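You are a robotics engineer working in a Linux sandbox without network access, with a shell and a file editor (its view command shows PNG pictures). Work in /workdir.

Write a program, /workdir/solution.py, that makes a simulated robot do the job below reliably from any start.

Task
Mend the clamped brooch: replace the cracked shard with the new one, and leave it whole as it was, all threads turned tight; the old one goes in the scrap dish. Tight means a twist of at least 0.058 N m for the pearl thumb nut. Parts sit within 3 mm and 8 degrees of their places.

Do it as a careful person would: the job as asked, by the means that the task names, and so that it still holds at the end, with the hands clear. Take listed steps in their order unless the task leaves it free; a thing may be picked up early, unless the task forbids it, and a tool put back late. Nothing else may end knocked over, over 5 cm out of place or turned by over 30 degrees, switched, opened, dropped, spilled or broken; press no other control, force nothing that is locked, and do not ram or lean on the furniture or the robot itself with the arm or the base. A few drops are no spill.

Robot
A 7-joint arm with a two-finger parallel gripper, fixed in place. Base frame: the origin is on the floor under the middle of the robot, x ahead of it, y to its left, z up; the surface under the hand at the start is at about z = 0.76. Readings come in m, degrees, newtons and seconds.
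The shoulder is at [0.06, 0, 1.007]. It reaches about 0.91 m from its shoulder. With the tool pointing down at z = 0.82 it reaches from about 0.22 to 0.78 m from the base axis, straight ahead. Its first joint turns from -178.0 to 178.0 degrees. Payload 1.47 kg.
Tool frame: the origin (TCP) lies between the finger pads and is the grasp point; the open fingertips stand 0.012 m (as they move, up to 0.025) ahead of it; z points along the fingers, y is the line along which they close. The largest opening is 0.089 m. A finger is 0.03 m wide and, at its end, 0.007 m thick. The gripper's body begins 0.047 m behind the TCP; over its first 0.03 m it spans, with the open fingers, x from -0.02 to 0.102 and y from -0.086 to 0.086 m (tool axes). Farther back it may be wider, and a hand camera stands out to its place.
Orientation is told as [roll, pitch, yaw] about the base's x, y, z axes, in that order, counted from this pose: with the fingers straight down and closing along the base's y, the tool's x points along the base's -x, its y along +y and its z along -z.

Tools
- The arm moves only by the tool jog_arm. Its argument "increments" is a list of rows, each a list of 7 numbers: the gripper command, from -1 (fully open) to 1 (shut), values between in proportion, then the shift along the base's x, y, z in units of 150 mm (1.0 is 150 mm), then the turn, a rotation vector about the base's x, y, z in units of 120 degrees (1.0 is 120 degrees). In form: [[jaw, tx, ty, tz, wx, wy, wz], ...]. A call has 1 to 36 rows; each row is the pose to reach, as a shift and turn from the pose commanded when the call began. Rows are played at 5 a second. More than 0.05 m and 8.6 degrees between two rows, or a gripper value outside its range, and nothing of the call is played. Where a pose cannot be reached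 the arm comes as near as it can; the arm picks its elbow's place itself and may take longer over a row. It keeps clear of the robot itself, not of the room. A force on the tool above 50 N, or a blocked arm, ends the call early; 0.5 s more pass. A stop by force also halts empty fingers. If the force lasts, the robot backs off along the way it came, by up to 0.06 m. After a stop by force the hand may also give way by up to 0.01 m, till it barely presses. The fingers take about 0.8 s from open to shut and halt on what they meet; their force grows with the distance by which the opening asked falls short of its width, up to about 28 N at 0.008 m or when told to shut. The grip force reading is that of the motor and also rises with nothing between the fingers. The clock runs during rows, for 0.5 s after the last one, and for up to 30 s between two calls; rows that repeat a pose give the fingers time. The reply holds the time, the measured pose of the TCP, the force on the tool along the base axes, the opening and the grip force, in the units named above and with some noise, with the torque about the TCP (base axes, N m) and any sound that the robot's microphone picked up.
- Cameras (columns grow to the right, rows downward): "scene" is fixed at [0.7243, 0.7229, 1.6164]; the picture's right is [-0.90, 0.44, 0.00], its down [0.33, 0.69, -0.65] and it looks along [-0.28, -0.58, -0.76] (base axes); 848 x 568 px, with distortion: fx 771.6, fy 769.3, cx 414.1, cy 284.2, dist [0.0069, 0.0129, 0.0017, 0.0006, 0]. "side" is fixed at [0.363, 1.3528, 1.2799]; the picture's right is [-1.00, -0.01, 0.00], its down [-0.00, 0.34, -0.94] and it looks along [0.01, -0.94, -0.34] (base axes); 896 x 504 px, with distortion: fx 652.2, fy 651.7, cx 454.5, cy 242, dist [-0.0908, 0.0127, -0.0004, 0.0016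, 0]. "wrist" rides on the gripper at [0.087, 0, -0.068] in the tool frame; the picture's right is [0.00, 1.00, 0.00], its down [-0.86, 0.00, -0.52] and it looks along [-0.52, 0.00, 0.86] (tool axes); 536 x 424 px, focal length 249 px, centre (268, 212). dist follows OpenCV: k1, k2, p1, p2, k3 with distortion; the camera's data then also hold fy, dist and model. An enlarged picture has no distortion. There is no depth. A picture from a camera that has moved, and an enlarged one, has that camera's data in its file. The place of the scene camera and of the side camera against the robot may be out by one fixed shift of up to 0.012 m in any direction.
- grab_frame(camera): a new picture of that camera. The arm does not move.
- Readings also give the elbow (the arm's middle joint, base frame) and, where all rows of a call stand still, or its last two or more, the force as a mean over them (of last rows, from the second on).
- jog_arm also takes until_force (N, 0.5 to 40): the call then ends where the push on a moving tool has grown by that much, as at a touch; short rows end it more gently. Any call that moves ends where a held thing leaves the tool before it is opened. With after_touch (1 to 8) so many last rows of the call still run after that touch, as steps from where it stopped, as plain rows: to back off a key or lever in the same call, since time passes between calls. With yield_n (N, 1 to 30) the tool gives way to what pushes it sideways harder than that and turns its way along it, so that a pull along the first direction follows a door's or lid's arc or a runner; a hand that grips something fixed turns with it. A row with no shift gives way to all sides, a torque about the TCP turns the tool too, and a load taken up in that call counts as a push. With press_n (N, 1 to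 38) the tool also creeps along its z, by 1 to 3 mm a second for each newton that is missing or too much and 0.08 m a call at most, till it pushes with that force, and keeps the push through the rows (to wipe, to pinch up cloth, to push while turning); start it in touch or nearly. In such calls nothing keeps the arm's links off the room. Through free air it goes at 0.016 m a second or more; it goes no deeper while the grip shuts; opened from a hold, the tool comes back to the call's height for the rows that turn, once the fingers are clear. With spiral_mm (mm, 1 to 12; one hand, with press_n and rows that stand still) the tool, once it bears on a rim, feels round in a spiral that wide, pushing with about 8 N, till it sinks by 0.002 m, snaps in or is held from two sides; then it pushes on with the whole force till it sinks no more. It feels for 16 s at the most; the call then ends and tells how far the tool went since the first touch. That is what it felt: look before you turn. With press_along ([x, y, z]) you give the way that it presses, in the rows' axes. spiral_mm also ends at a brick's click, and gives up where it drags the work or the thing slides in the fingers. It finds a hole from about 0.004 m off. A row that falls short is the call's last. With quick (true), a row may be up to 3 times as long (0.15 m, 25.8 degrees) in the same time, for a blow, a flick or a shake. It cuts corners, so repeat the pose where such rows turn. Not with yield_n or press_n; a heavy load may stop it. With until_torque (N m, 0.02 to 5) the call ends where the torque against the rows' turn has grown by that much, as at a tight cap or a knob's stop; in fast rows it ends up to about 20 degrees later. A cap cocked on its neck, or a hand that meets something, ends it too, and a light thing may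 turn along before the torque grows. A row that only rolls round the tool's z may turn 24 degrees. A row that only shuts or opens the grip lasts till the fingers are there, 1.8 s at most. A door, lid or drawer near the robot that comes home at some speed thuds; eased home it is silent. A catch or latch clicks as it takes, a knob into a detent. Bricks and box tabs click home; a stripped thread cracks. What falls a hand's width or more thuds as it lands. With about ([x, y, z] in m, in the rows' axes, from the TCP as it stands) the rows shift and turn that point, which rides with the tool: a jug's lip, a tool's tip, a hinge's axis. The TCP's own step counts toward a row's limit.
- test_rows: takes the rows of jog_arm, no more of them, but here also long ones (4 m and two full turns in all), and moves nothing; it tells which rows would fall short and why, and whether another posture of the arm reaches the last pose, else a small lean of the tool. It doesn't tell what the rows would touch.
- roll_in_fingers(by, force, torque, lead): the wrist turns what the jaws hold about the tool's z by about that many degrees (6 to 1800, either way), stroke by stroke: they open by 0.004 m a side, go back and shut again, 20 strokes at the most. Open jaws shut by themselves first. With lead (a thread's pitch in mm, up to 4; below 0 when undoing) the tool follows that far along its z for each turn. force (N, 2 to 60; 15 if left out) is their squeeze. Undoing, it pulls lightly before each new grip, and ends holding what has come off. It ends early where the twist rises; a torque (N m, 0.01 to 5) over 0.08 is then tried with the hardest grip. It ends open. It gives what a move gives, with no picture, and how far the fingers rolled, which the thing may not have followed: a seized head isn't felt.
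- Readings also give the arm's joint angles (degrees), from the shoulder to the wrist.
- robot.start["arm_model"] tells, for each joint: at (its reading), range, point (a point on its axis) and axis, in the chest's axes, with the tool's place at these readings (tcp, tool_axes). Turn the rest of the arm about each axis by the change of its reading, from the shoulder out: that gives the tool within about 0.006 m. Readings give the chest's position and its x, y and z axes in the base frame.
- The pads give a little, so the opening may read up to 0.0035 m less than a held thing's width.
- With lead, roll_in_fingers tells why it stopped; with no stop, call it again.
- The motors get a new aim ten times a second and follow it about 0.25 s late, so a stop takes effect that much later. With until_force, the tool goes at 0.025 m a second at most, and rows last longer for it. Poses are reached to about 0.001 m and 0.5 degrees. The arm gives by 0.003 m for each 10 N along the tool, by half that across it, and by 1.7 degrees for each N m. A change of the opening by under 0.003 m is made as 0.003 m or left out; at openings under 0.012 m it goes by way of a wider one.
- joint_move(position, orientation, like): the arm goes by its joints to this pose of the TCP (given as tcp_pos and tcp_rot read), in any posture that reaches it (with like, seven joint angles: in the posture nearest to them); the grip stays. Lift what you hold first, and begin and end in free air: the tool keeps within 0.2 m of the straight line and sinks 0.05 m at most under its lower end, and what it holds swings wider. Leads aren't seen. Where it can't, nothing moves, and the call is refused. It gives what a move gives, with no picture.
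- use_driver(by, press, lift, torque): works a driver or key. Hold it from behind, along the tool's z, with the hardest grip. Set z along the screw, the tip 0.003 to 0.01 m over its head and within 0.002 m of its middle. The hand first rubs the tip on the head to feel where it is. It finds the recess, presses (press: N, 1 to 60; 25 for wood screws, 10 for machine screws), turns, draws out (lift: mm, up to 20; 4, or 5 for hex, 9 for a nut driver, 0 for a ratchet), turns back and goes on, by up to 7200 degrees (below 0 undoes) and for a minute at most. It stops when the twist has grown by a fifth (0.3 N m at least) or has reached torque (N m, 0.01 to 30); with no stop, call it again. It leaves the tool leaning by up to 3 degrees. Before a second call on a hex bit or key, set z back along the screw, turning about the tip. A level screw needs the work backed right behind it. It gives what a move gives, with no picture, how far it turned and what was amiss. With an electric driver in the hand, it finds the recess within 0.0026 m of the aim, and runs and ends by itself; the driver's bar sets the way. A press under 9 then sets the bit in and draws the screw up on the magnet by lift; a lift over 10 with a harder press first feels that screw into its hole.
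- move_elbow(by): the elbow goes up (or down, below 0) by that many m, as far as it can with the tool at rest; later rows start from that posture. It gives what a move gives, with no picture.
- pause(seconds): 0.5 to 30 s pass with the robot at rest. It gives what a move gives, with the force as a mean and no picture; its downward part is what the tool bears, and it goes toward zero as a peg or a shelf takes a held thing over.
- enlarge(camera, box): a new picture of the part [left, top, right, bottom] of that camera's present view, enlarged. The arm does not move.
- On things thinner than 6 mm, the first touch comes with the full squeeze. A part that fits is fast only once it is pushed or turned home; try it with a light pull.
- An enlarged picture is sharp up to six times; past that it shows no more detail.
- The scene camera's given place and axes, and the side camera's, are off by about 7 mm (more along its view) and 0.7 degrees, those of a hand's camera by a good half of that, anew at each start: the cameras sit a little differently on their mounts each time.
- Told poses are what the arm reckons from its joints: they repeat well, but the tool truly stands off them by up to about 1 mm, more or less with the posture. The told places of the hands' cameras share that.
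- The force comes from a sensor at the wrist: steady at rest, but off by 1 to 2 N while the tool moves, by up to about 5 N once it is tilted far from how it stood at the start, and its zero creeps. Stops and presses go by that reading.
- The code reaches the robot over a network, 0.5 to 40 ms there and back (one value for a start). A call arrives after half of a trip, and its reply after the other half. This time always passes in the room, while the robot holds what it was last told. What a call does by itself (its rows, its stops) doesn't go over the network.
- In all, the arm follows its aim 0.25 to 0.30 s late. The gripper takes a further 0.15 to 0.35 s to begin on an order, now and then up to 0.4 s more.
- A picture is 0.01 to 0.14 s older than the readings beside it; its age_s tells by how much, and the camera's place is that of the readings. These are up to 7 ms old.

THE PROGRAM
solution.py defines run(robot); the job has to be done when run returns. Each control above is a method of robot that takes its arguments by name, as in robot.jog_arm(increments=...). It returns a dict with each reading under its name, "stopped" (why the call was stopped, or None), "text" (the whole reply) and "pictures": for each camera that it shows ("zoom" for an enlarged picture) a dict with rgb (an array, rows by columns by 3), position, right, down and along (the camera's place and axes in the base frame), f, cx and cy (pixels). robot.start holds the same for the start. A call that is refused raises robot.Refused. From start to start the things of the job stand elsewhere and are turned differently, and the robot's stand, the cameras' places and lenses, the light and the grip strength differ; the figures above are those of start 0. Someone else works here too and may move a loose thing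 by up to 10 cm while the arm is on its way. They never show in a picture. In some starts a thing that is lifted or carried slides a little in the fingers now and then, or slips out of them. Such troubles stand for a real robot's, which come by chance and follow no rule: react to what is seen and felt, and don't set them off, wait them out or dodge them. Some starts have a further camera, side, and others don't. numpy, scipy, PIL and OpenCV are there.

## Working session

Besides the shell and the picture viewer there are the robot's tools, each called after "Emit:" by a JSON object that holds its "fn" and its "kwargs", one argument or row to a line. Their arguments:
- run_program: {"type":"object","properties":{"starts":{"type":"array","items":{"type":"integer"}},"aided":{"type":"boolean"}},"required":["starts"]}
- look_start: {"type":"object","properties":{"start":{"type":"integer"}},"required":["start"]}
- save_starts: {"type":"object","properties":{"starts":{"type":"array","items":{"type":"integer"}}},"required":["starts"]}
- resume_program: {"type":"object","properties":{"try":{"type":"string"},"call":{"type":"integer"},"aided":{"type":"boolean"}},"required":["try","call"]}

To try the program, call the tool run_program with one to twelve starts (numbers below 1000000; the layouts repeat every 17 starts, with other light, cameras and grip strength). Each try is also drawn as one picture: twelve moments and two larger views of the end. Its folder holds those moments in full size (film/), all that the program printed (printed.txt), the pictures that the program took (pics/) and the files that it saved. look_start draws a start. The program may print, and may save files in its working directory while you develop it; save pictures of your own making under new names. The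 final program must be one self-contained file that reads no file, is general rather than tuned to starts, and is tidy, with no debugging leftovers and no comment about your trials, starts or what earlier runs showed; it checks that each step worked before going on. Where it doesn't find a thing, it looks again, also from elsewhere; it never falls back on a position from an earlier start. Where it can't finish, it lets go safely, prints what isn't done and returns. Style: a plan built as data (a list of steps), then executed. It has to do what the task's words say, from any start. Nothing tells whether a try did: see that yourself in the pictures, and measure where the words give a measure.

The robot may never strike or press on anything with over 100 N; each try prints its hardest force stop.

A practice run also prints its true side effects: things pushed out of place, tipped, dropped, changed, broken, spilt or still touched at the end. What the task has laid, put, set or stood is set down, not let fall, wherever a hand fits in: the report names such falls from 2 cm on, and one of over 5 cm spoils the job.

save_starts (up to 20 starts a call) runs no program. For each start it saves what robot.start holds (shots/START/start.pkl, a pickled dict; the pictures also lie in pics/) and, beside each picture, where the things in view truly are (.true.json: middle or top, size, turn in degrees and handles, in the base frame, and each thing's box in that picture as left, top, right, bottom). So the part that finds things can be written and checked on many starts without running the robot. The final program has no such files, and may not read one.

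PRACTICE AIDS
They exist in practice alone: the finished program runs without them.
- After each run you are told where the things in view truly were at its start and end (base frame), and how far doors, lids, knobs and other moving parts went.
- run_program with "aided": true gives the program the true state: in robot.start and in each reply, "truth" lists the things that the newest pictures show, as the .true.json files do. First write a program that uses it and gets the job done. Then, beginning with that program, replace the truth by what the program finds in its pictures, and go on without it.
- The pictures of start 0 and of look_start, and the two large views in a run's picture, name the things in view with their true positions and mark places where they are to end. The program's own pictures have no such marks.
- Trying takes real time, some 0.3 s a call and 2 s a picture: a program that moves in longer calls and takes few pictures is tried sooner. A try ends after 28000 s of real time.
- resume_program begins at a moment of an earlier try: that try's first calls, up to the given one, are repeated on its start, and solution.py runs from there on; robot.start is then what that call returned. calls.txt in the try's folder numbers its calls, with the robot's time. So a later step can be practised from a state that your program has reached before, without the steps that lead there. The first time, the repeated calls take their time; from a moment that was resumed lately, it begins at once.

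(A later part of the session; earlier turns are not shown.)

```bash
cd /workdir && cat src/a_head.py src/b_shapes.py
```

```text
"""Mend the clamped brooch: take it apart, scrap the cracked shard, rebuild it with the new one.

Poses are 4x4 matrices in the base frame. The brooch and its parts share one frame: the origin
lies midway between the studs (for a nut, on its axis) on the underside, x runs along the studs
away from the spoon's bowl, and z points up. Shapes are given in millimetres.
"""
import math
from dataclasses import dataclass, field
from functools import cache
from itertools import product

import cv2
import numpy as np
from numpy.linalg import inv, norm
from scipy.optimize import least_squares
from scipy.spatial.transform import Rotation

MM = 0.001


# ---------------------------------------------------------------- poses

def pose(x=0.0, y=0.0, z=0.0, yaw=0.0, pitch=0.0, roll=0.0):
    matrix = np.eye(4)
    matrix[:3, :3] = Rotation.from_euler("xyz", [roll, pitch, yaw], degrees=True).as_matrix()
    matrix[:3, 3] = x, y, z
    return matrix


def nudge(step):
    """The pose for three shifts in millimetres and a rotation vector in degrees."""
    matrix = pose(*np.multiply(step[:3], MM))
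    matrix[:3, :3] = Rotation.from_rotvec(step[3:], degrees=True).as_matrix()
    return matrix


def step_between(a, b):
    """The inverse of nudge: the step that leads from pose a to pose b, in the axes of a."""
    change = inv(a) @ b
    turn = Rotation.from_matrix(change[:3, :3]).as_rotvec(degrees=True)
    return np.r_[change[:3, 3] / MM, turn]


def raised(matrix, height):
    return pose(z=height) @ matrix


def yaw_of(matrix):
    return math.degrees(math.atan2(matrix[1, 0], matrix[0, 0]))


def bearing_of(matrix):
    return math.degrees(math.atan2(matrix[1, 3], matrix[0, 3]))


def wrapped(angle):
    return (angle + 180) % 360 - 180


def tilt_of(matrix):
    return math.degrees(math.acos(np.clip(matrix[2, 2], -1, 1)))


def apply(matrix, points):
    return np.asarray(points) @ matrix[:3, :3].T + matrix[:3, 3]


def apart(a, b):
    """The horizontal distance between two poses."""
    return norm(a[:2, 3] - b[:2, 3])


def finger_reach(gap):
    """How far the fingertips stand ahead of the TCP at this opening."""
    return MM * np.interp(gap / MM, [0, 8, 23, 30, 45, 60, 89],
                          [24.5, 25.1, 25.4, 24.9, 23.5, 21.1, 12.3])


# ---------------------------------------------------------------- shapes

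def edge(corners, z, closed=True, wall=False):
    """Points along a level outline as rows of place, direction and the way that its wall faces.

    A wall's foot is seen only from the side that it faces; the outline then runs anticlockwise.
    """
    corners = np.array(corners, float)
    if closed:
        corners = np.vstack([corners, corners[:1]])
    sides = np.diff(corners, axis=0)
    ends = np.cumsum(norm(sides, axis=1))
    count = max(3, round(ends[-1] / 1.2))
    lengths = (np.arange(count) + 0.5) * ends[-1] / count
    side = np.searchsorted(ends, lengths)
    along = sides[side] / norm(sides[side], axis=1, keepdims=True)
    points = corners[side + 1] - along * (ends[side] - lengths)[:, None]
    zero = np.zeros(count)
    facing = np.c_[along[:, 1], -along[:, 0], zero] if wall else np.c_[zero, zero, zero + 1]
    return np.c_[points * MM, zero + z * MM, along, zero, facing]


def oval(x, y, length, width=None):
    angles = np.linspace(0, 2 * np.pi, 48, endpoint=False)
    return np.c_[x + length / 2 * np.cos(angles), y + (width or length) / 2 * np.sin(angles)]


def rounded_box(x, length, width, radius):
    circle = oval(0, 0, 2 * radius)
    return circle + np.sign(circle.round(9)) * [length / 2 - radius, width / 2 - radius] + [x, 0]


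def mirrored(profile):
    """The anticlockwise outline of a thing that is alike on both sides of its x axis."""
    return [(x, -y) for x, y in profile] + [(x, y) for x, y in profile[::-1] if y]


def patch(colour, spots, z):
    return colour, np.c_[spots, np.full(len(spots), z)] * MM


def block(left, right, half_width, top):
    """The corners of a box that stands on the x axis."""
    return MM * np.array(list(product((left, right), (-half_width, half_width), (0, top))))


@dataclass(eq=False)
class Shape:
    """What a thing looks like: edges, colours and domes (centre, radius, lowest visible z).

    `blocks` are boxes that contain it, `tilts` the pitches and rolls in which it may come to rest,
    and `symmetry` is the turn after which it looks the same, 0 for a round thing.
    """
    outlines: list
    colours: list
    blocks: list
    domes: tuple = ()
    tilts: tuple = ((0, 0),)
    symmetry: int = 360

    def __post_init__(self):
        self.edges = np.vstack(self.outlines)
        points = np.vstack([self.edges[:, :3], *dict(self.colours).values()])
        self.radius = norm(points[:, :2], axis=1).max()
        self.ends = self.edges[:, 0].min(), self.edges[:, 0].max()
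        self.half_width = abs(self.edges[:, 1]).max()
        self.middle = np.array([np.mean(self.ends), 0, 5 * MM])

    def spine(self, place):
        """Points along the middle of the shape, from end to end, as seen from above."""
        return apply(place, np.c_[np.linspace(*self.ends, 12), np.zeros((12, 2))])[:, :2]

    def headroom(self, place, points):
        """How far the points keep above the shape's blocks."""
        local = apply(inv(place), points)
        heights = [local[(abs(local - box.mean(0)) < np.ptp(box, axis=0) / 2 + 2 * MM)[:, :2].all(1), 2]
                   - box[:, 2].max() for box in self.blocks]
        return np.concatenate(heights).min(initial=1)

    def edges_seen_from(self, eye):
        sight = eye - self.edges[:, :3]
        rows = self.edges[(sight * self.edges[:, 6:]).sum(1) > 0.15 * norm(sight, axis=1), :6]
        for centre, radius, lowest in self.domes:
            centre = np.multiply(centre, MM)
            sight = (eye - centre) / norm(eye - centre)
            beside = norm(np.cross(rows[:, :3] - centre, sight), axis=1) > (radius + 0.3) * MM
            rows = rows[beside | ((rows[:, :3] - centre) @ sight > 2 * MM)]
            first = np.cross(sight, [0.6, 0.8, 0])
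            angles = np.linspace(0, 2 * np.pi, 36, endpoint=False)[:, None]
            out = (np.cos(angles) * first + np.sin(angles) * np.cross(sight, first)) / norm(first)
            rim = np.c_[centre + radius * MM * out, np.cross(sight, out)]
            rows = np.vstack([rows, rim[rim[:, 2] > lowest * MM]])
        return rows[:, :3], rows[:, 3:]


def moved(rows, x=0, z=0):
    return [edges + MM * np.r_[x, 0, z, np.zeros(6)] for edges in rows]


def holes(diameter, z):
    return [edge(oval(x, 0, diameter), z) for x in (-20, 20)]


SHARD_OUTLINE = [(-38.9, -9.2), (-28.7, -20.0), (-3.3, -21.9), (24.9, -18.9), (37.8, -11.0),
                 (38.6, 9.3), (30.0, 18.8), (6.7, 21.8), (-23.9, 19.8), (-37.8, 10.8)]
SHARD_EDGES = [edge(SHARD_OUTLINE, 6.6), edge(SHARD_OUTLINE, 0.6, wall=True)]
SHARD_GLAZE = [(x, y) for x in (-28, 14, 28) for y in (-12, 12)]
SPOON_EDGES = [
    edge(mirrored([(-56, 3.35), (-42, 3.65), (-20, 6.7), (0, 6.65), (30, 7.6), (45, 9.1), (54, 6.7),
                   (58.3, 0)]), 2.7, closed=False),
    edge(mirrored([(-66, 10), (-73, 14.4), (-81, 16.3), (-88, 16.2), (-97, 14.3), (-105, 10.5),
                   (-110, 6.5), (-113, 0)]), 2.8, closed=False),
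    edge(oval(47, 0, 9.9), 2.7)]
LEAF = np.array([(2.7, 7.6), (3.1, 9.3), (5.7, 12.1), (9.5, 14.4), (19.7, 15.5), (16.6, 9), (15.4, 7.6)])
SPRAY_EDGES = [edge(LEAF * [x, y], 0, closed=False) for x in (-1, 1) for y in (-1, 1)] + [
    edge(oval(0, 0, 10.2), 10), edge(oval(0, 0, 11.8), 9.5)]
NUT_EDGES = [edge(oval(0, 0, 12.5), 10.5), edge(oval(0, 0, 14.9), 10.5)]
DISH_SIDES = np.array([(x, y) for end in (-1, 1) for along in (-0.7, 0, 0.7)
                       for x, y in ((end, along), (along, end))])
DISH_AROUND_SHARD = [patch("grey", np.multiply(SHARD_OUTLINE, 1.12), 6.6)]
PLATE_EDGES = [edge(rounded_box(-27.6, 181.6, 50.1, 2), 12.5)] + [
    edge(oval(x, y, 6.4), 13.4) for x in (-110.7, 54.8) for y in (-16.9, 16.9)]
NUT_FLANKS = [edge(oval(0, 0, 14.9)[12:37], 10.5, closed=False, wall=True),
              np.array([(0, y * MM, z * MM, 0, 0, 1, -1, 0, 0)
                        for y in (-7.45, 7.45) for z in np.linspace(0.8, 9.7, 10)])]
CLAMP_BLOCKS = [block(-118, 63, 25, 13), block(-97, -79, 8, 33), block(-24, 24, 13, 30),
                block(-32, 32, 9, 30), block(-22, -18, 2, 50), block(18, 22, 2, 50)]

SHARD = Shape(SHARD_EDGES + holes(5.45, 6.6), [patch("teal", SHARD_GLAZE, 6.6)],
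              [block(-39, 39, 22, 6.6)],
              tilts=tuple(product(range(0, 61, 15), range(-60, 61, 20))), symmetry=180)
SPOON = Shape(SPOON_EDGES + holes(4.85, 2.7),
              [patch("amber", oval(-86, 0, 7)[::8], 3),
               patch("grey", [(x, 0) for x in (-50, -35, -8, 8, 32)], 2.7)],
              [block(-66, 58, 9, 3), block(-113, -66, 16, 8)],
              tilts=tuple(product(range(-24, 25, 6), (-35, 0, 35))))
SPRAY = Shape(SPRAY_EDGES + [edge(rounded_box(0, 56.9, 13.1, 6.55), 2.2)] + holes(4.85, 2.2),
              [patch("blue", oval(0, 0, 5)[::8], 11.5)],
              [block(-28.5, 28.5, 15.5, 2.2), block(-6, 6, 6, 12.5)],
              tilts=tuple(product(range(0, 61, 15), range(-50, 51, 25))), symmetry=180)
NUT = Shape(NUT_EDGES + NUT_FLANKS + [edge(oval(0, 0, 15), 0, wall=True)],
            [patch("grey", oval(0, 0, 6)[::8], 14), patch("wood", oval(0, 0, 14)[::6], 8)],
            [block(-7.5, 7.5, 7.5, 16)],
            domes=(((0, 0, 9.3), 6.74, 11),), tilts=((0, 0), (90, 0)), symmetry=0)
DISH = Shape([edge(rounded_box(0, 108.1, 73.2, 9.6), 14.8), edge(rounded_box(0, 60, 16.3, 0.1), 4)],
             [patch("grey", DISH_SIDES * [48, 30], 14.8), patch("wood", DISH_SIDES * [60, 43], 14.8)],
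             [block(-54, 54, 37, 15)], symmetry=180)
BROOCH = Shape(PLATE_EDGES + moved(SHARD_EDGES, z=30) + moved(SPOON_EDGES, z=37)
               + moved(SPRAY_EDGES, z=40) + moved(NUT_EDGES, 20, 43) + moved(NUT_EDGES, -20, 43),
               [patch("teal", [(x, y) for x in (-30, 28) for y in (-12, 12)], 36.6),
                patch("amber", oval(-86, 0, 7)[::8], 40)],
               CLAMP_BLOCKS, domes=tuple(((x, 0, 52.3), 6.74, 54) for x in (-20, 20)))
```

```bash
cd /workdir && cat src/c_vision.py src/d_arm.py
```

```text
# ---------------------------------------------------------------- pictures

WRIST_MOUNT = np.array([[0.0, -0.856, -0.517, 0.0865],
                        [1.0, 0.0, 0.0, 0.0],
                        [0.0, -0.517, 0.856, -0.0678],
                        [0.0, 0.0, 0.0, 1.0]])
MOUNT_FREEDOM = (3, 3, 6, 0.6, 0.6, 0.6)
FLAT = (5, 5, 0, 0, 0, 8)
FLAT_AT_ANY_HEIGHT = (5, 5, 10, 0, 0, 8)


def ramp(value, low, high):
    return np.clip((value - low) / (high - low), 0, 1)


def colour_map(rgb, colour):
    """How well each pixel shows the named colour, from 0 to 1."""
    red, green, blue = np.moveaxis(np.log(rgb + 8), -1, 0)
    warm, yellow = red - green, green - blue
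    if colour == "teal":
        return ramp(warm, -0.1, -0.35) * ramp(yellow, 0.45, 0.25)
    if colour == "blue":
        return ramp(yellow, 0.05, -0.15) * ramp(warm, -0.5, -0.3)
    if colour == "amber":
        return ramp(warm, 0.27, 0.4)
    if colour == "grey":
        return ramp(yellow, 0.4, 0.25) * ramp(abs(warm), 0.35, 0.2)
    return ramp(yellow, 0.25, 0.4) * ramp(warm, -0.1, 0.0)


def gradients(rgb):
    lab = cv2.cvtColor(rgb / 255, cv2.COLOR_RGB2Lab) * np.float32([1, 1.5, 1.5])
    return [cv2.Scharr(lab, cv2.CV_32F, dx, 1 - dx) / 32 for dx in (1, 0)]


def sample(image, pixels):
    if not pixels.size:
        return np.zeros(pixels.shape[:-1] + image.shape[2:])
    pixels = np.float32(np.clip(pixels, -1e4, 1e4))
    return cv2.remap(image, pixels[..., 0], pixels[..., 1], cv2.INTER_LINEAR)


class View:
    """A picture with its camera. Wrist pictures also know the tool's place and the fingers' gap."""

    def __init__(self, picture, tcp=None, gap=None, mount_error=np.zeros(6)):
        self.rgb = cv2.GaussianBlur(np.float32(picture["rgb"]), (0, 0), 0.8)
        self.gradients = gradients(self.rgb)
        self.focal = np.array([picture["f"], picture.get("fy", picture["f"])])
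        self.centre = np.array([picture["cx"], picture["cy"]]) - 0.5
        self.distortion = picture.get("dist")
        self.told = pose(*picture["position"])
        axes = np.transpose([picture["right"], picture["down"], picture["along"]])
        self.told[:3, :3] = Rotation.from_matrix(axes).as_matrix()
        self.gap = gap
        if tcp is not None:
            self.tool = self.told @ inv(WRIST_MOUNT)
            self.tool[:3, 3] = tcp
            self.told[:3, 3] = apply(self.tool, WRIST_MOUNT[:3, 3])
        self.correct(mount_error)

    def correct(self, mount_error):
        self.camera = self.told @ nudge(mount_error)
        self.clear = np.zeros(self.rgb.shape[:2], np.float32)
        self.clear[2:-2, 2:-2] = 1
        if self.gap is not None:
            for points in hand_blocks(self.gap):
                self.hide(apply(self.tool, points))

    def hide(self, points):
        """Leave out the part of the picture that lies within these points."""
        outline = cv2.convexHull(np.int32(self.project(points)))
        cv2.fillConvexPoly(self.clear, outline, 0)

    def project(self, points, camera=None):
        seen = apply(inv(self.camera if camera is None else camera), points)
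        flat = seen[..., :2] / np.maximum(seen[..., 2:], 1e-3)
        if self.distortion is not None:
            k1, k2, p1, p2 = self.distortion[:4]
            r2 = np.minimum((flat ** 2).sum(-1, keepdims=True), 1.0)
            flat = (flat * (1 + k1 * r2 + k2 * r2 ** 2) + r2 * [p2, p1]
                    + 2 * flat * (flat @ [p2, p1])[..., None])
        return flat * self.focal + self.centre

    def pixels_per_mm(self, point):
        return self.focal[0] * MM / norm(point - self.camera[:3, 3])

    def from_above(self, xs, ys, z):
        """The picture and its clear part, laid out on a level plane."""
        pixels = self.project(np.stack([*np.meshgrid(xs, ys), np.full((len(ys), len(xs)), z)], -1))
        shrink = self.pixels_per_mm([xs.mean(), ys.mean(), z]) * (xs[1] - xs[0]) / MM
        rgb = cv2.GaussianBlur(self.rgb, (0, 0), 0.4 * shrink) if shrink > 1.5 else self.rgb
        return sample(rgb, pixels), sample(self.clear, pixels)


def hand_blocks(gap):
    """Points, in the tool frame, that fill boxes around the fingers and the gripper's body."""
    inner, tip = gap / 2 - 0.0005, finger_reach(gap)
    spans = [((-0.02, 0.036), (-0.09, 0.09), (-0.06, -0.047))]
    for side in (-1, 1):
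        spans += [((-0.016, 0.016), (side * inner, side * (inner + 0.009)), (tip - 0.04, tip + 0.001)),
                  ((-0.014, 0.014), (side * inner, side * (inner + 0.016)), (tip - 0.05, tip - 0.014)),
                  ((-0.016, 0.016), (side * (inner + 0.002), side * 0.07), (-0.06, tip - 0.04))]
    return [np.array(list(product(*(np.linspace(*ends, 5) for ends in span)))) for span in spans]


# ---------------------------------------------------------------- matching shapes

def edge_matches(view, shape, place, reach):
    """Seek each visible edge point of the shape within `reach` mm across its edge.

    Returns the points in the shape's frame, the pixels found, the edges' normals and weights.
    """
    points, tangents = shape.edges_seen_from(apply(inv(place), view.camera[:3, 3]))
    pixels = view.project(apply(place, points))
    seen = sample(view.clear, pixels[None])[0] > 0.99
    points, tangents, pixels = points[seen], tangents[seen], pixels[seen]
    if not seen.any():
        return points, pixels, pixels, np.zeros(0)
    along = view.project(apply(place, points + tangents * MM)) - pixels
    normals = along[:, ::-1] * [1, -1] / norm(along, axis=1, keepdims=True)
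    span = max(1.5, reach * view.pixels_per_mm(place[:3, 3]))
    offsets = np.linspace(-span - 0.5, span + 0.5, 2 * math.ceil(2 * span) + 3)
    probes = pixels[:, None] + offsets[:, None] * normals[:, None]
    gx, gy = (sample(gradient, probes) for gradient in view.gradients)
    nx, ny = normals.T[:, :, None, None]
    strength = np.sqrt(np.maximum(((gx * nx + gy * ny) ** 2 - (gx * ny - gy * nx) ** 2).sum(-1), 0))
    before, here, after = strength[:, :-2], strength[:, 1:-1], strength[:, 2:]
    weight = ramp(here, 0.5, 2.5) * (here >= before) * (here > after)
    merit = weight * here ** 0.3 * np.exp(-(offsets[1:-1] / span) ** 2)
    best = np.arange(len(points)), merit.argmax(1)
    bend = np.maximum(2 * here[best] - before[best] - after[best], 1e-6)
    fraction = np.clip((after[best] - before[best]) / (2 * bend), -0.5, 0.5)
    offset = offsets[1:-1][best[1]] + fraction * (offsets[1] - offsets[0])
    return points, pixels + offset[:, None] * normals, normals, weight[best]


def align(views, shape, place, freedom, reaches=(3, 2, 1.2, 0.8, 0.6), mount_error=None):
    """Fit the shape's pose, and the camera mount's error if one is given, to the pictures' edges.

    `freedom` is how far each of the six parts of a nudge, and then of the error, is likely to go.
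    Returns the pose, the mount's error and the share of the visible edges that were matched.
    """
    freedom = np.array(freedom, float)
    free = np.flatnonzero(freedom)
    values = np.r_[np.zeros(6), np.zeros(6) if mount_error is None else mount_error]

    def misses(values, matches):
        result = []
        for view, (points, found, normals, _) in zip(views, matches):
            camera = None if mount_error is None else view.told @ nudge(values[6:])
            pixels = view.project(apply(place @ nudge(values[:6]), points), camera)
            result.append(((pixels - found) * normals).sum(1) / view.pixels_per_mm(place[:3, 3]))
        return np.concatenate(result)

    for reach in reaches:
        matches = [edge_matches(view, shape, place @ nudge(values[:6]), reach) for view in views]
        weights = np.concatenate([match[3] for match in matches])
        if len(weights) < 12:
            return place, values[6:], 0.0
        slopes = np.transpose([misses(values + 0.01 * np.eye(12)[i], matches) for i in free])
        slopes = (slopes - misses(values, matches)[:, None]) / 0.01
        for _ in range(4):
            miss = misses(values, matches)
            trust = weights / (1 + (miss / (0.3 * reach)) ** 2) / 0.5 ** 2
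            prior = freedom[free] ** -2
            values[free] -= np.linalg.solve(slopes.T * trust @ slopes + np.diag(prior),
                                            slopes.T @ (trust * miss) + prior * values[free])
        if mount_error is not None:
            for view in views:
                view.correct(values[6:])
    tolerance = max(0.4, 0.8 / min(view.pixels_per_mm(place[:3, 3]) for view in views))
    matched = weights * np.exp(-(misses(values, matches) / tolerance) ** 2 / 2)
    return place @ nudge(values[:6]), values[6:], matched.mean()


def colour_match(view, colours, place):
    """How well the visible parts of some patches show their colours, from 0 to 1."""
    shares = []
    for colour, points in colours:
        pixels = view.project(apply(place, points))[None]
        seen = sample(view.clear, pixels)[0] > 0.99
        if seen.any():
            shares.append(colour_map(sample(view.rgb, pixels)[0][seen], colour).mean())
    return float(np.mean(shares)) if shares else 0.0


class Search:
    """Scores a shape all over a square around a point, by the edges and colours that views show."""

    def __init__(self, views, shape, centre, radius, cell):
        self.views, self.shape, self.centre, self.cell = views, shape, centre, cell
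        self.half, self.border = math.ceil(radius / cell), math.ceil(shape.radius / cell) + 6
        self.layer = max(cell, 1.5 * MM)
        self.layers, self.evidence = cache(self.layers), cache(self.evidence)

    def layers(self, level):
        """Each view at a level: its colours, its clear part, and its edges as doubled directions."""
        steps = np.arange(-self.half - self.border, self.half + self.border + 1) * self.cell
        result = []
        for view in self.views:
            rgb, clear = view.from_above(self.centre[0] + steps, self.centre[1] + steps,
                                         self.centre[2] + level * self.layer)
            clear = cv2.erode(np.float32(clear > 0.99), np.ones((3, 3)))
            gx, gy = gradients(rgb)
            edges = np.dstack([(gx * gx - gy * gy).sum(-1), 2 * (gx * gy).sum(-1)])
            edges *= (clear / (norm(edges, axis=-1) + 3.0 ** 2))[..., None]
            result.append((rgb, clear, cv2.GaussianBlur(edges, (0, 0), 0.7)))
        return result

    def evidence(self, level, kind):
        """The support at a level for a colour, or for an edge in one of twelve directions."""
        if isinstance(kind, str):
            maps = [colour_map(rgb, kind) * clear for rgb, clear, _ in self.layers(level)]
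        else:
            direction = np.float32([math.cos(kind * np.pi / 6), math.sin(kind * np.pi / 6)])
            maps = [edges @ direction for _, _, edges in self.layers(level)]
        return np.mean(maps, axis=0)

    def scores(self, place):
        """The score of the shape at this pose, shifted by each whole number of cells."""
        eye = np.mean([view.camera[:3, 3] for view in self.views], axis=0)
        points, tangents = self.shape.edges_seen_from(apply(inv(place), eye))
        every = max(1, len(points) // 80)
        lines = tangents[::every] @ place[:3, :3].T
        directions = np.round(np.arctan2(lines[:, 0], -lines[:, 1]) * 12 / np.pi) % 12
        terms = [(points[::every], directions.tolist(), 1 / max(len(lines), 30))] + [
            (spots, [colour] * len(spots), 0.5 / len(spots) / len(self.shape.colours))
            for colour, spots in self.shape.colours]
        size = 2 * self.half + 1
        score = np.zeros((size, size), np.float32)
        for spots, kinds, share in terms:
            cells = np.round((apply(place, spots) - self.centre) / [self.cell, self.cell, self.layer])
            cells[:, :2] = np.clip(cells[:, :2] + self.border, 0, 2 * self.border)
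            for (x, y, level), kind in zip(cells.astype(int).tolist(), kinds):
                cv2.scaleAdd(self.evidence(level, kind)[y:y + size, x:x + size], share, score, score)
        return score

    def best(self, starts, count):
        """The best distinct spots for any of these poses above the centre, as scores and poses."""
        best = np.full((2 * self.half + 1,) * 2, -9, np.float32)
        which = np.zeros(best.shape, int)
        for index, start in enumerate(starts):
            score = self.scores(start)
            which[score > best] = index
            best = np.maximum(best, score)
        result = []
        for _ in range(count):
            row, column = np.unravel_index(best.argmax(), best.shape)
            shift = pose((column - self.half) * self.cell, (row - self.half) * self.cell)
            result.append((float(best[row, column]), shift @ starts[which[row, column]]))
            cv2.circle(best, (int(column), int(row)), max(3, round(6 * MM / self.cell)), -9, -1)
        return result


def turned(place, yaws):
    """The pose turned about the vertical through its origin."""
    origin = pose(*place[:3, 3])
    return [origin @ pose(yaw=yaw) @ inv(origin) @ place for yaw in yaws]


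def find(view, shape, around, radius, turn, count=3, freedom=FLAT):
    """Scored fits of the shape within `radius` and `turn` degrees of a pose, the best first."""
    cell = np.clip(min(shape.radius / 25, radius / 40), 1 * MM, 2 * MM)
    turn = min(turn, shape.symmetry / 2)
    yaws = np.linspace(-turn, turn, 1 + 2 * math.ceil(math.radians(turn) * shape.radius / cell / 2))
    freedom = freedom if shape.symmetry else freedom[:5] + (0,)

    def merit(fit):
        return fit[2] + 0.3 * colour_match(view, shape.colours, fit[0])

    found = Search([view], shape, around[:3, 3], radius, cell).best(turned(around, yaws), count)
    fits = [align([view], shape, start, freedom) for start in [around] + [place for _, place in found]]
    best, *rest = sorted(fits, key=merit, reverse=True)
    beside = [align([view], shape, best[0] @ pose(x * MM, y * MM), freedom, (1, 0.8, 0.6, 0.6))
              for x, y in ((-1, 0), (1, 0), (0, -1), (0, 1))]
    return [(score, place) for place, _, score in [max([best, *beside], key=merit), *rest]]


def fit_freely(views, shape, place):
    """Fit all of a shape's pose to views from different sides. The score counts colours too."""
    freedom = (5, 5, 5, 10, 10, 10) if shape.symmetry else (5, 5, 5, 10 * (tilt_of(place) > 45), 0, 0)
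    place, _, score = align(views, shape, place, freedom, (4, 3, 2, 2, 1.2, 0.8, 0.6))
    colours = np.mean([colour_match(view, shape.colours, place) for view in views])
    return 0.75 * score + 0.25 * colours, place


def find_anyhow(views, shape, centre, radius):
    """Scored fits of a shape that may be tilted or lie on something above a point, the best first."""
    cell = np.clip(shape.radius / 15, 1.5 * MM, 3 * MM)
    yaws = np.arange(0, 360, min(15, math.degrees(2 * cell / shape.radius)))
    search, found = Search(views, shape, centre, radius, cell), []
    for pitch, roll in shape.tilts:
        tilted = pose(*centre, pitch=pitch, roll=roll)
        heights = apply(tilted, shape.edges[:, :3])[:, 2] - centre[2]
        lifts = np.arange(-heights.min(), max(55 * MM - heights.mean(), MM - heights.min()), 2 * cell)
        starts = [start for lift in lifts for start in turned(raised(tilted, lift), yaws)]
        found += search.best(starts, max(2, 12 // len(shape.tilts)))
    return best_first(fit_freely(views, shape, place) for _, place in best_first(found)[:16])


def best_first(fits):
    return sorted(fits, key=lambda fit: -fit[0])


def clearances(views, xs, ys, z):
    """For each cell of a level grid, how far the bare table around it extends."""
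    bare = np.zeros((len(ys), len(xs)), bool)
    for view in views:
        rgb, clear = view.from_above(xs, ys, z)
        tint = np.diff(np.log(rgb + 8), axis=-1)
        wooden = (clear > 0.99) & (colour_map(rgb, "wood") > 0.5)
        if wooden.any():
            plain = norm(np.concatenate(gradients(rgb), -1), axis=-1) < 4
            bare |= wooden & plain & (norm(tint - np.median(tint[wooden], axis=0), axis=-1) < 0.15)
    bare = cv2.medianBlur(np.uint8(bare), 5)
    _, labels = cv2.connectedComponents(bare, connectivity=4)
    table = labels == np.bincount(labels[bare > 0], minlength=2).argmax()
    return cv2.distanceTransform(np.pad(np.uint8(table), 1), cv2.DIST_L2, 5)[1:-1, 1:-1] * (xs[1] - xs[0])


def calibrate(views, sightings, brooch):
    """The brooch's pose and the wrist camera's mount error, from its apparent pose in each view."""
    marks = MM * np.array([[-90, 0, 35], [40, 20, 35], [40, -20, 35], [0, 0, 55]])
    targets = [view.project(apply(seen, marks)) for view, seen in zip(views, sightings)]

    def misses(values):
        place = brooch @ pose(values[0] * MM, values[1] * MM, yaw=values[2])
        return np.concatenate([values[3:] / MOUNT_FREEDOM] + [
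            (view.project(apply(place, marks), view.told @ nudge(values[3:])) - target).ravel() / 3
            for view, target in zip(views, targets)])

    values = least_squares(misses, np.zeros(9), loss="soft_l1").x
    brooch = brooch @ pose(values[0] * MM, values[1] * MM, yaw=values[2])
    for view in views:
        view.correct(values[3:])
    return align(views, BROOCH, brooch, FLAT + MOUNT_FREEDOM, (2, 1.5, 1, 0.8, 0.6, 0.6), values[3:])



# ---------------------------------------------------------------- the arm

WIDE_OPEN = 0.089
FINGERS_DOWN = pose(roll=180)


class Setback(Exception):
    """A step went wrong in a way that another attempt may mend."""


class Arm:
    """Moves the tool to absolute poses and takes pictures with the wrist camera."""

    def __init__(self, robot):
        self.robot, self.reading = robot, robot.start
        self.aim = self.commanded = self.tool
        self.gap = WIDE_OPEN
        self.mount_error = np.zeros(6)
        lens = robot.start["pictures"]["wrist"]
        self.focal, self.picture_size = lens["f"], np.array(lens["rgb"].shape[1::-1])

    @property
    def tool(self):
        roll, pitch, yaw = self.reading["tcp_rot"]
        return pose(*self.reading["tcp_pos"], yaw, pitch, roll) @ pose(pitch=180)

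    @property
    def width(self):
        return self.reading["width"]

    def height_over(self, target):
        return self.tool[2, 3] - target[2, 3]

    def play(self, rows, quick=False, **limits):
        """Play rows of pose and gap. Returns whether a limit, or the arm's reach, cut them short."""
        start = self.commanded
        increments = [np.r_[1 - 2 * gap / WIDE_OPEN, (target - start)[:3, 3] / 0.15,
                            start[:3, :3] @ step_between(start, target)[3:] / 120].tolist()
                      for target, gap in rows]
        self.reading = self.robot.jog_arm(increments=increments, quick=quick, **limits)
        stopped = self.reading["stopped"] or ""
        cut_short = bool(stopped) or "out of reach" in self.reading["text"]
        self.aim, self.gap = rows[-1]
        if "row's line" in stopped:
            self.aim = raised(self.aim, self.height_over(self.aim))
        elif cut_short:
            self.aim = self.tool
        self.commanded = self.aim
        if stopped and (not limits or "left the tool" in stopped):
            raise Setback(stopped)
        return cut_short

    def move(self, target, stride=0.04, **limits):
        """Go to a pose in a straight line, by at most `stride` a row."""
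        start, step = self.aim, step_between(self.aim, target)
        count = max(1, math.ceil(norm(step[:3]) * MM / stride), math.ceil(norm(step[3:]) / 7.5))
        rows = [(start @ nudge(step * i / count), self.gap) for i in range(1, count + 1)]
        return any(self.play(rows[i:i + 36], **limits) for i in range(0, count, 36))

    def rise(self, height, stride=0.04):
        self.move(raised(self.aim, height), stride)

    def lower(self, depth, force=2):
        """Go down gently. Returns whether something was touched."""
        return self.move(raised(self.aim, -depth), 1.2 * MM, until_force=force)

    def travel(self, target, clear_height):
        """Go to a pose in free air, crossing no lower than a height, and turning as the wrist allows."""
        wrist = self.reading["joint angles"][6] + bearing_of(target) - bearing_of(self.aim)
        turn = wrapped(wrist + yaw_of(self.aim) - yaw_of(target)) - wrist
        if abs(turn) > 170:
            self.rise(max(0, clear_height - self.aim[2, 3]))
            self.move(turned(self.aim, [-turn / 2])[0])
        ends = (self.aim, target) if apart(self.aim, target) > 5 * MM else ()
        corners = [raised(end, clear_height - end[2, 3]) for end in ends if end[2, 3] < clear_height - MM]
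        if any(self.move(corner) for corner in [*corners, target]):
            return
        if norm(step_between(target, self.tool)) > 1.5:
            self.play([(target, self.gap)] * 8)
        miss = step_between(self.commanded, self.tool)
        if norm(miss) > 1.5:
            self.aim = self.commanded = self.tool
            self.move(target)
        else:
            self.commanded = self.commanded @ nudge(0.3 * miss)

    def swing_to(self, target):
        """Go to a pose high in free air by the joints, ending with the elbow up."""
        angles = Rotation.from_matrix((target @ pose(pitch=180))[:3, :3]).as_euler("xyz", degrees=True)
        self.reading = self.robot.joint_move(position=target[:3, 3].tolist(), orientation=angles.tolist(),
                                             like=[bearing_of(target), 20, 0, 100, 0, 60, 0])
        self.aim = self.commanded = self.tool if self.reading["stopped"] else target

    def set_gap(self, gap):
        if gap != self.gap:
            self.play([(self.aim, gap)])

    def look(self, point, half_size):
        """A wrist picture, enlarged to show about `half_size` on each side of a point."""
        x, y, z = apply(inv(self.tool @ WRIST_MOUNT), point)
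        size = self.picture_size
        half = size * np.clip(half_size * self.focal / z / size[1], 1 / 12, 1 / 2)
        centre = np.clip(size / 2 + np.array([x, y]) / z * self.focal, half, size - half)
        box = [round(side) for side in np.r_[centre - half, centre + half]]
        picture = self.robot.enlarge(camera="wrist", box=box)["pictures"]["zoom"]
        return View(picture, self.tool[:3, 3], self.width, self.mount_error)
```

```bash
cd /workdir && sed -n 1,330p src/e_job.py
```

```text
# ---------------------------------------------------------------- the things

TABLE_HEIGHT = 0.76
STUD_TIPS = 50 * MM
TRAVEL_HEIGHT = 98 * MM
SHARD_REST = 10.7 * MM
DISH_FLOOR = 4 * MM
FINGER_ROOM = 40 * MM
SURE, LIKELY = 0.6, 0.45
SEARCH_PATTERN = [(0, 0), (0, 0.16), (0, -0.16), (-0.14, 0.08), (-0.14, -0.08), (0.14, 0.08), (0.14, -0.08)]

SWING = 40
STROKE_RISE = 0.7 * MM * 2 * SWING / 360
THREAD_LENGTH = 4.3 * MM
TIGHTENING_TORQUE, PROOF_TORQUE = 0.11, 0.08


def grasp(x, tips, gap, lean=0):
    """The tool's pose on a part, from where the fingertips (their lower corner if leaning) are."""
    corner = pose(-15 * MM if lean else 0, 0, finger_reach(gap * MM))
    return pose(x * MM, 0, tips * MM) @ FINGERS_DOWN @ pose(pitch=lean) @ inv(corner)


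def pinches(xs, z, width, turns=(0,)):
    """Spots at which the fingers can close across a part, each with the part's width there."""
    return [(pose(x * MM, 0, z * MM, turn), width * MM) for x in xs for turn in turns]


def pinching(spot, width, lean):
    """The tool's pose with a spot held near the corner of the pads."""
    return spot @ FINGERS_DOWN @ pose(pitch=lean) @ pose(9 * MM, 0, 4 * MM - finger_reach(width))


@dataclass(eq=False)
class Thing:
    """A loose thing: its pose on a level surface, where it was last, and a spot kept for it.

    `settled` tells that it lay level there and has not been touched since.
    """
    name: str
    shape: Shape
    lying: np.ndarray = field(default_factory=pose)
    place: np.ndarray = None
    parking: np.ndarray = None
    settled: bool = True


@dataclass(eq=False)
class Part(Thing):
    """A part of the brooch.

    `seat` is its pose on the studs, `grasp` the tool's pose for taking it, and `hold` its pose in
    the tool's frame while it is held. A nut's `rise` is how far it is screwed up from its seat.
    """
    seat: np.ndarray = None
    grasp: np.ndarray = None
    width: float = 0.0
    opening: float = 0.0
    pinches: list = None
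    mounted: bool = True
    hold: np.ndarray = None
    rise: float = 0.0


def brooch_parts():
    """The parts, with their seats in the brooch's frame."""
    all_round = (0, 45, -45, 90)
    nuts = [Part(name, NUT, seat=pose(20 * side * MM, 0, 43 * MM), grasp=grasp(8 * side, 2.8, 15),
                 width=14.7 * MM, opening=21.5 * MM, pinches=pinches([0], 5.5, 15, all_round))
            for name, side in (("outer nut", 1), ("inner nut", -1))]
    spray = Part("leaf spray", SPRAY, seat=pose(z=40 * MM), grasp=grasp(0, 3.5, 15),
                 width=12 * MM, opening=20 * MM, pinches=pinches([0], 7.5, 12, all_round))
    spoon = Part("spoon", SPOON, pose(z=2 * MM, pitch=2.1), seat=pose(z=37 * MM),
                 grasp=grasp(-57, -3, 8, lean=14), width=7 * MM, opening=18 * MM,
                 pinches=pinches([-55, -35, -15, 5, 25], 1.5, 15))
    shards = [Part(name, SHARD, seat=pose(z=30 * MM), grasp=grasp(0, 1, 44),
                   width=44 * MM, opening=58 * MM, mounted=mounted,
                   pinches=pinches([-20, -10, 0, 10, 20], 3.3, 44) + pinches([0], 3.3, 78, [90]))
              for name, mounted in (("cracked shard", True), ("new shard", False))]
    return [*nuts, spray, spoon, *shards]


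def viewpoint(place, height, back=0.0):
    """A tool pose for looking down on a place, drawn into the arm's reach if need be."""
    tool = pose(*place[:3, 3], yaw_of(place)) @ pose(-back, 0, height) @ FINGERS_DOWN
    distance = norm(tool[:2, 3])
    tool[:2, 3] *= np.clip(distance, 0.28, 0.76 - 0.3 * (tool[2, 3] - 0.82)) / distance
    return tool


# ---------------------------------------------------------------- the job

class Job:
    """What is known of the bench, and the steps that can be done on it."""

    def __init__(self, robot):
        self.arm = Arm(robot)
        self.start = robot.start
        self.parts = brooch_parts()
        self.dish = Thing("scrap dish", DISH)
        self.things = {thing.name: thing for thing in [*self.parts, self.dish]}
        self.table = TABLE_HEIGHT
        self.brooch = self.survey = self.room = None
        self.held, self.grip = None, 0.0

    def travel(self, target):
        self.arm.travel(target, self.table + TRAVEL_HEIGHT)

    def reach(self, target):
        self.travel(target)
        if norm(step_between(self.arm.tool, target)) > 3:
            raise Setback("the arm cannot get there")

    def go_to_look(self, place, height, back=0.0):
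        self.travel(viewpoint(place, height, back))
        if not self.held:
            self.arm.set_gap(WIDE_OPEN)

    def go_over(self, shape, place):
        self.go_to_look(place, 0.11, shape.ends[1] - 4 * MM)

    def look_at(self, shape, place, margin):
        """A picture of a shape's surroundings, leaving out another thing that the fingers hold."""
        view = self.arm.look(apply(place, shape.middle), np.ptp(shape.ends) / 2 + margin + 10 * MM)
        if self.held and self.held.shape is not shape:
            view.hide(apply(self.arm.tool @ self.held.hold, 1.05 * self.held.shape.edges[:, :3]))
        return view

    def sight(self, shape, place, radius=4 * MM, turn=3, **options):
        """Look for a shape near a pose from where the arm is. Returns the score and the pose."""
        return find(self.look_at(shape, place, radius), shape, place, radius, turn, **options)[0]

    def others(self, thing):
        return [other for other in self.things.values() if other is not thing and other.place is not None]

    # ---- finding things

    def brooch_guesses(self):
        """Where the brooch may be: by the first pictures, then by looking around."""
        def guesses(views):
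            bench = pose(0.3, 0, self.table)
            searches = [Search([view], BROOCH, bench[:3, 3], 0.6, 3 * MM) for view in views]
            found = [guess for search in searches for guess in search.best(turned(bench, range(0, 360, 6)), 2)]
            return [place for _, place in best_first(found) if 0.25 < norm(place[:2, 3]) < 0.8]

        pictures = self.start["pictures"]
        yield from guesses([View(pictures["scene"]),
                            View(pictures["wrist"], self.start["tcp_pos"], self.start["width"])])
        for bearing in (0, 45, -45):
            place = pose(yaw=bearing) @ pose(0.6, 0, self.table)
            self.arm.swing_to(viewpoint(place, 0.35))
            yield from guesses([self.arm.look(place[:3, 3], 1)])

    def find_brooch(self):
        for guess in self.brooch_guesses():
            try:
                self.arm.swing_to(viewpoint(guess, 0.22))
            except self.arm.robot.Refused:
                continue
            score, place = self.sight(BROOCH, guess, 0.045, 14, freedom=FLAT_AT_ANY_HEIGHT)
            if score > 0.52:
                self.brooch = raised(place, self.table - place[2, 3])
                return
        raise Setback("the brooch is nowhere to be seen")

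    def survey_table(self):
        """Map the bare table and feel its height."""
        self.survey = []
        for along in (0.08, -0.04, -0.2):
            self.go_to_look(self.brooch @ pose(along), 0.22)
            self.survey.append(self.arm.look(apply(self.brooch, [along, 0, 0]), 0.22))
        xs, ys = (self.brooch[i, 3] + np.arange(-0.55, 0.55, 2 * MM) for i in (0, 1))
        self.room = xs, ys, clearances(self.survey, xs, ys, self.table)
        spot = self.free_spot(self.things["outer nut"])
        self.arm.set_gap(0)
        self.reach(spot @ pose(z=finger_reach(0) + 15 * MM) @ FINGERS_DOWN)
        if not self.arm.lower(30 * MM):
            raise Setback("the table is not where it seemed to be")
        self.table = self.brooch[2, 3] = self.arm.tool[2, 3] - finger_reach(0)

    def measure_brooch(self):
        """Look at the brooch from several sides, which also shows how the camera is mounted."""
        views, sightings = [], []
        for yaw, ahead, height in ((0, 0.02, 0.16), (-70, -0.03, 0.12), (0, -0.06, 0.12),
                                   (70, -0.03, 0.12), (0, 0, 0.1)):
            self.go_to_look(self.brooch @ pose(-0.015, yaw=yaw), height, -ahead)
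            views.append(self.arm.look(apply(self.brooch, [-0.02, 0, 0.03]), 0.08))
            sightings.append(find(views[-1], BROOCH, self.brooch, 0.018, 4, 1, FLAT_AT_ANY_HEIGHT)[0][1])
        brooch, mount_error, score = calibrate(views, sightings, self.brooch)
        if score < 0.45:
            raise Setback("the views of the brooch do not agree")
        self.brooch, self.arm.mount_error = brooch, mount_error
        for part in self.parts:
            part.seat = brooch @ part.seat
            if part.mounted:
                part.place = part.seat

    def spot(self, thing):
        """Find a thing for the first time, starting from the survey's pictures."""
        fits = []
        for view in self.survey:
            view.correct(self.arm.mount_error)
            fits += find(view, thing.shape, raised(self.brooch, SHARD_REST * (thing.shape is SHARD)), 0.25, 180)
        thing.place = best_first(fits)[0][1]
        self.locate(thing)

    def locate(self, thing):
        """See exactly where a loose thing is, searching for it if it is not where it was left."""
        if thing.settled:
            thing.place = self.handiest(thing.shape, thing.place)
            self.go_over(thing.shape, thing.place)
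            score, place = self.sight(thing.shape, thing.place, 15 * MM, 10)
            if score > SURE:
                thing.place = place
                return
        place = self.search(thing)
        thing.settled = tilt_of(place) < 4
        thing.place = self.handiest(thing.shape, place) if thing.settled else place

    def search(self, thing):
        """The pose of a thing that has been moved or has fallen, sought ever farther off."""
        last, seen = pose(*thing.place[:2, 3], self.table, yaw_of(self.brooch)), []
        for offset in SEARCH_PATTERN:
            for score, guess in self.look_round(thing, last @ pose(*offset), 0.17, 0.1):
                if score > LIKELY and all(apart(guess, place) > 12 * MM for _, place in seen):
                    seen.append(self.look_round(thing, guess, 0.13, 15 * MM)[0])
                    if seen[-1][0] > SURE:
                        return seen[-1][1]
        if not seen or best_first(seen)[0][0] < LIKELY:
            raise Setback(f"the {thing.name} is nowhere to be seen")
        return best_first(seen)[0][1]

    def look_round(self, thing, place, height, radius):
        """Scored poses of a thing near a place, from three sides, leaving out things like it."""
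        centre, views = pose(*place[:2, 3], self.table, yaw_of(self.brooch)), []
        for side in turned(centre, (-55, 0, 55)):
            self.go_to_look(side, height)
            views.append(self.look_at(thing.shape, raised(side, 15 * MM), radius + 20 * MM))
            for other in self.others(thing):
                if other.shape is thing.shape:
                    views[-1].hide(apply(other.place, other.shape.blocks[0]))
        return find_anyhow(views, thing.shape, centre[:3, 3], radius)

    def handiest(self, shape, place):
        """Of the poses in which a shape looks the same, the one turned most like the brooch."""
        turn = wrapped(yaw_of(self.brooch) - yaw_of(place))
        return place @ pose(yaw=shape.symmetry * round(turn / shape.symmetry) if shape.symmetry else turn)

    def free_spot(self, part, elbow_room=FINGER_ROOM):
        """A pose on bare table near the brooch, with room around the part for the fingers."""
        xs, ys, room = self.room
        grid = np.stack(np.meshgrid(xs, ys), -1)
        taken = [(BROOCH, self.brooch)] + [
            (other.shape, place) for other in self.others(part)
            for place in (other.place, other.parking) if place is not None]
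        for shape, place in taken:
            distance = norm(grid[..., None, :] - shape.spine(place), axis=-1).min(-1)
            room = np.minimum(room, distance - shape.half_width)
        spots = grid[::4, ::4].reshape(-1, 2)
        heading = pose(yaw=yaw_of(self.brooch))
        cells = (spots[:, None] + part.shape.spine(heading) - grid[0, 0]) / (xs[1] - xs[0])
        margin = sample(np.float32(room), cells).min(1) - part.shape.half_width
        stretch = norm(spots + (heading @ part.grasp)[:2, 3], axis=1)
        merit = (np.minimum(margin, elbow_room) - 0.03 * norm(spots - self.brooch[:2, 3], axis=1)
                 - np.maximum(abs(stretch - 0.5) - 0.17, 0))
        return pose(*spots[merit.argmax()], self.table) @ heading @ part.lying

    # ---- taking and carrying

    def finger_room(self, part, tool, gap):
        """How far the hand, at this pose and opening, keeps above everything but the part."""
        points = apply(tool, np.vstack(hand_blocks(gap)))
        return min(points[:, 2].min() - self.table, BROOCH.headroom(self.brooch, points),
                   *(other.shape.headroom(other.place, points) for other in self.others(part)))

    def close_on(self, part, place):
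        """Lower the open fingers round a part, shut them, and feel that it is between them."""
        arm, target = self.arm, place @ part.grasp
        part.settled, self.grip = False, part.width
        arm.set_gap(part.opening)
        self.reach(raised(target, 24 * MM))
        if arm.lower(24 * MM, 2.5):
            if arm.height_over(target) > 2 * MM:
                raise Setback(f"the fingers met something above the {part.name}")
            arm.rise(1 * MM)
        if not part.mounted:
            score, seen = self.sight(part.shape, place)
            if score < SURE or apart(seen, place) > 3 * MM:
                raise Setback(f"the {part.name} has been moved")
        arm.set_gap(0)
        part.mounted &= arm.width > part.width / 2
        self.check_grip(part)

    def check_grip(self, part):
        if abs(self.arm.width - self.grip) > 2 * MM:
            raise Setback(f"the {part.name} is not squarely between the fingers")

    def best_pinch(self, part):
        """The roomiest way to pinch a part as it lies, with the hand as upright as can be.

        Returns the tool's pose, the opening, and the tool's pose on the part for laying it down.
        """
        ways = []
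        for (spot, width), flip in product(part.pinches, range(0, 360, part.shape.symmetry or 180)):
            there = part.place @ pose(yaw=flip) @ spot
            lean = math.degrees(math.atan2(-there[2, 0], there[2, 2]))
            tool, opening = pinching(there, width, lean), min(width + 12 * MM, WIDE_OPEN)
            room = self.finger_room(part, tool @ pose(z=-4 * MM), opening)
            off_centre = abs(spot[0, 3] - part.shape.middle[0])
            merit = (min(room / MM, 5) - tilt_of(tool @ FINGERS_DOWN) / 6 - max(-lean, 0) / 15
                     - off_centre / (20 * MM) - abs(wrapped(yaw_of(tool) - yaw_of(self.brooch))) / 200)
            ways.append((merit, (tool, opening, pinching(spot, width, np.clip(lean, -20, 60)))))
        return best_first(ways)[0][1]

    def rescue(self, part):
        """Pinch a part that lies askew or hemmed in, and lay it the right way up on open table."""
        arm = self.arm
        target, opening, laying = self.best_pinch(part)
        part.settled = False
        arm.set_gap(opening)
        self.reach(target @ pose(z=-30 * MM))
        if arm.move(target, 1.2 * MM, until_force=2):
            if arm.height_over(target) > 6 * MM:
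                raise Setback(f"the fingers met something above the {part.name}")
            arm.rise(1 * MM)
        arm.set_gap(0)
        if arm.width < 4 * MM:
            raise Setback(f"the fingers missed the {part.name}")
        self.held, self.grip, part.hold = part, arm.width, inv(laying)
```

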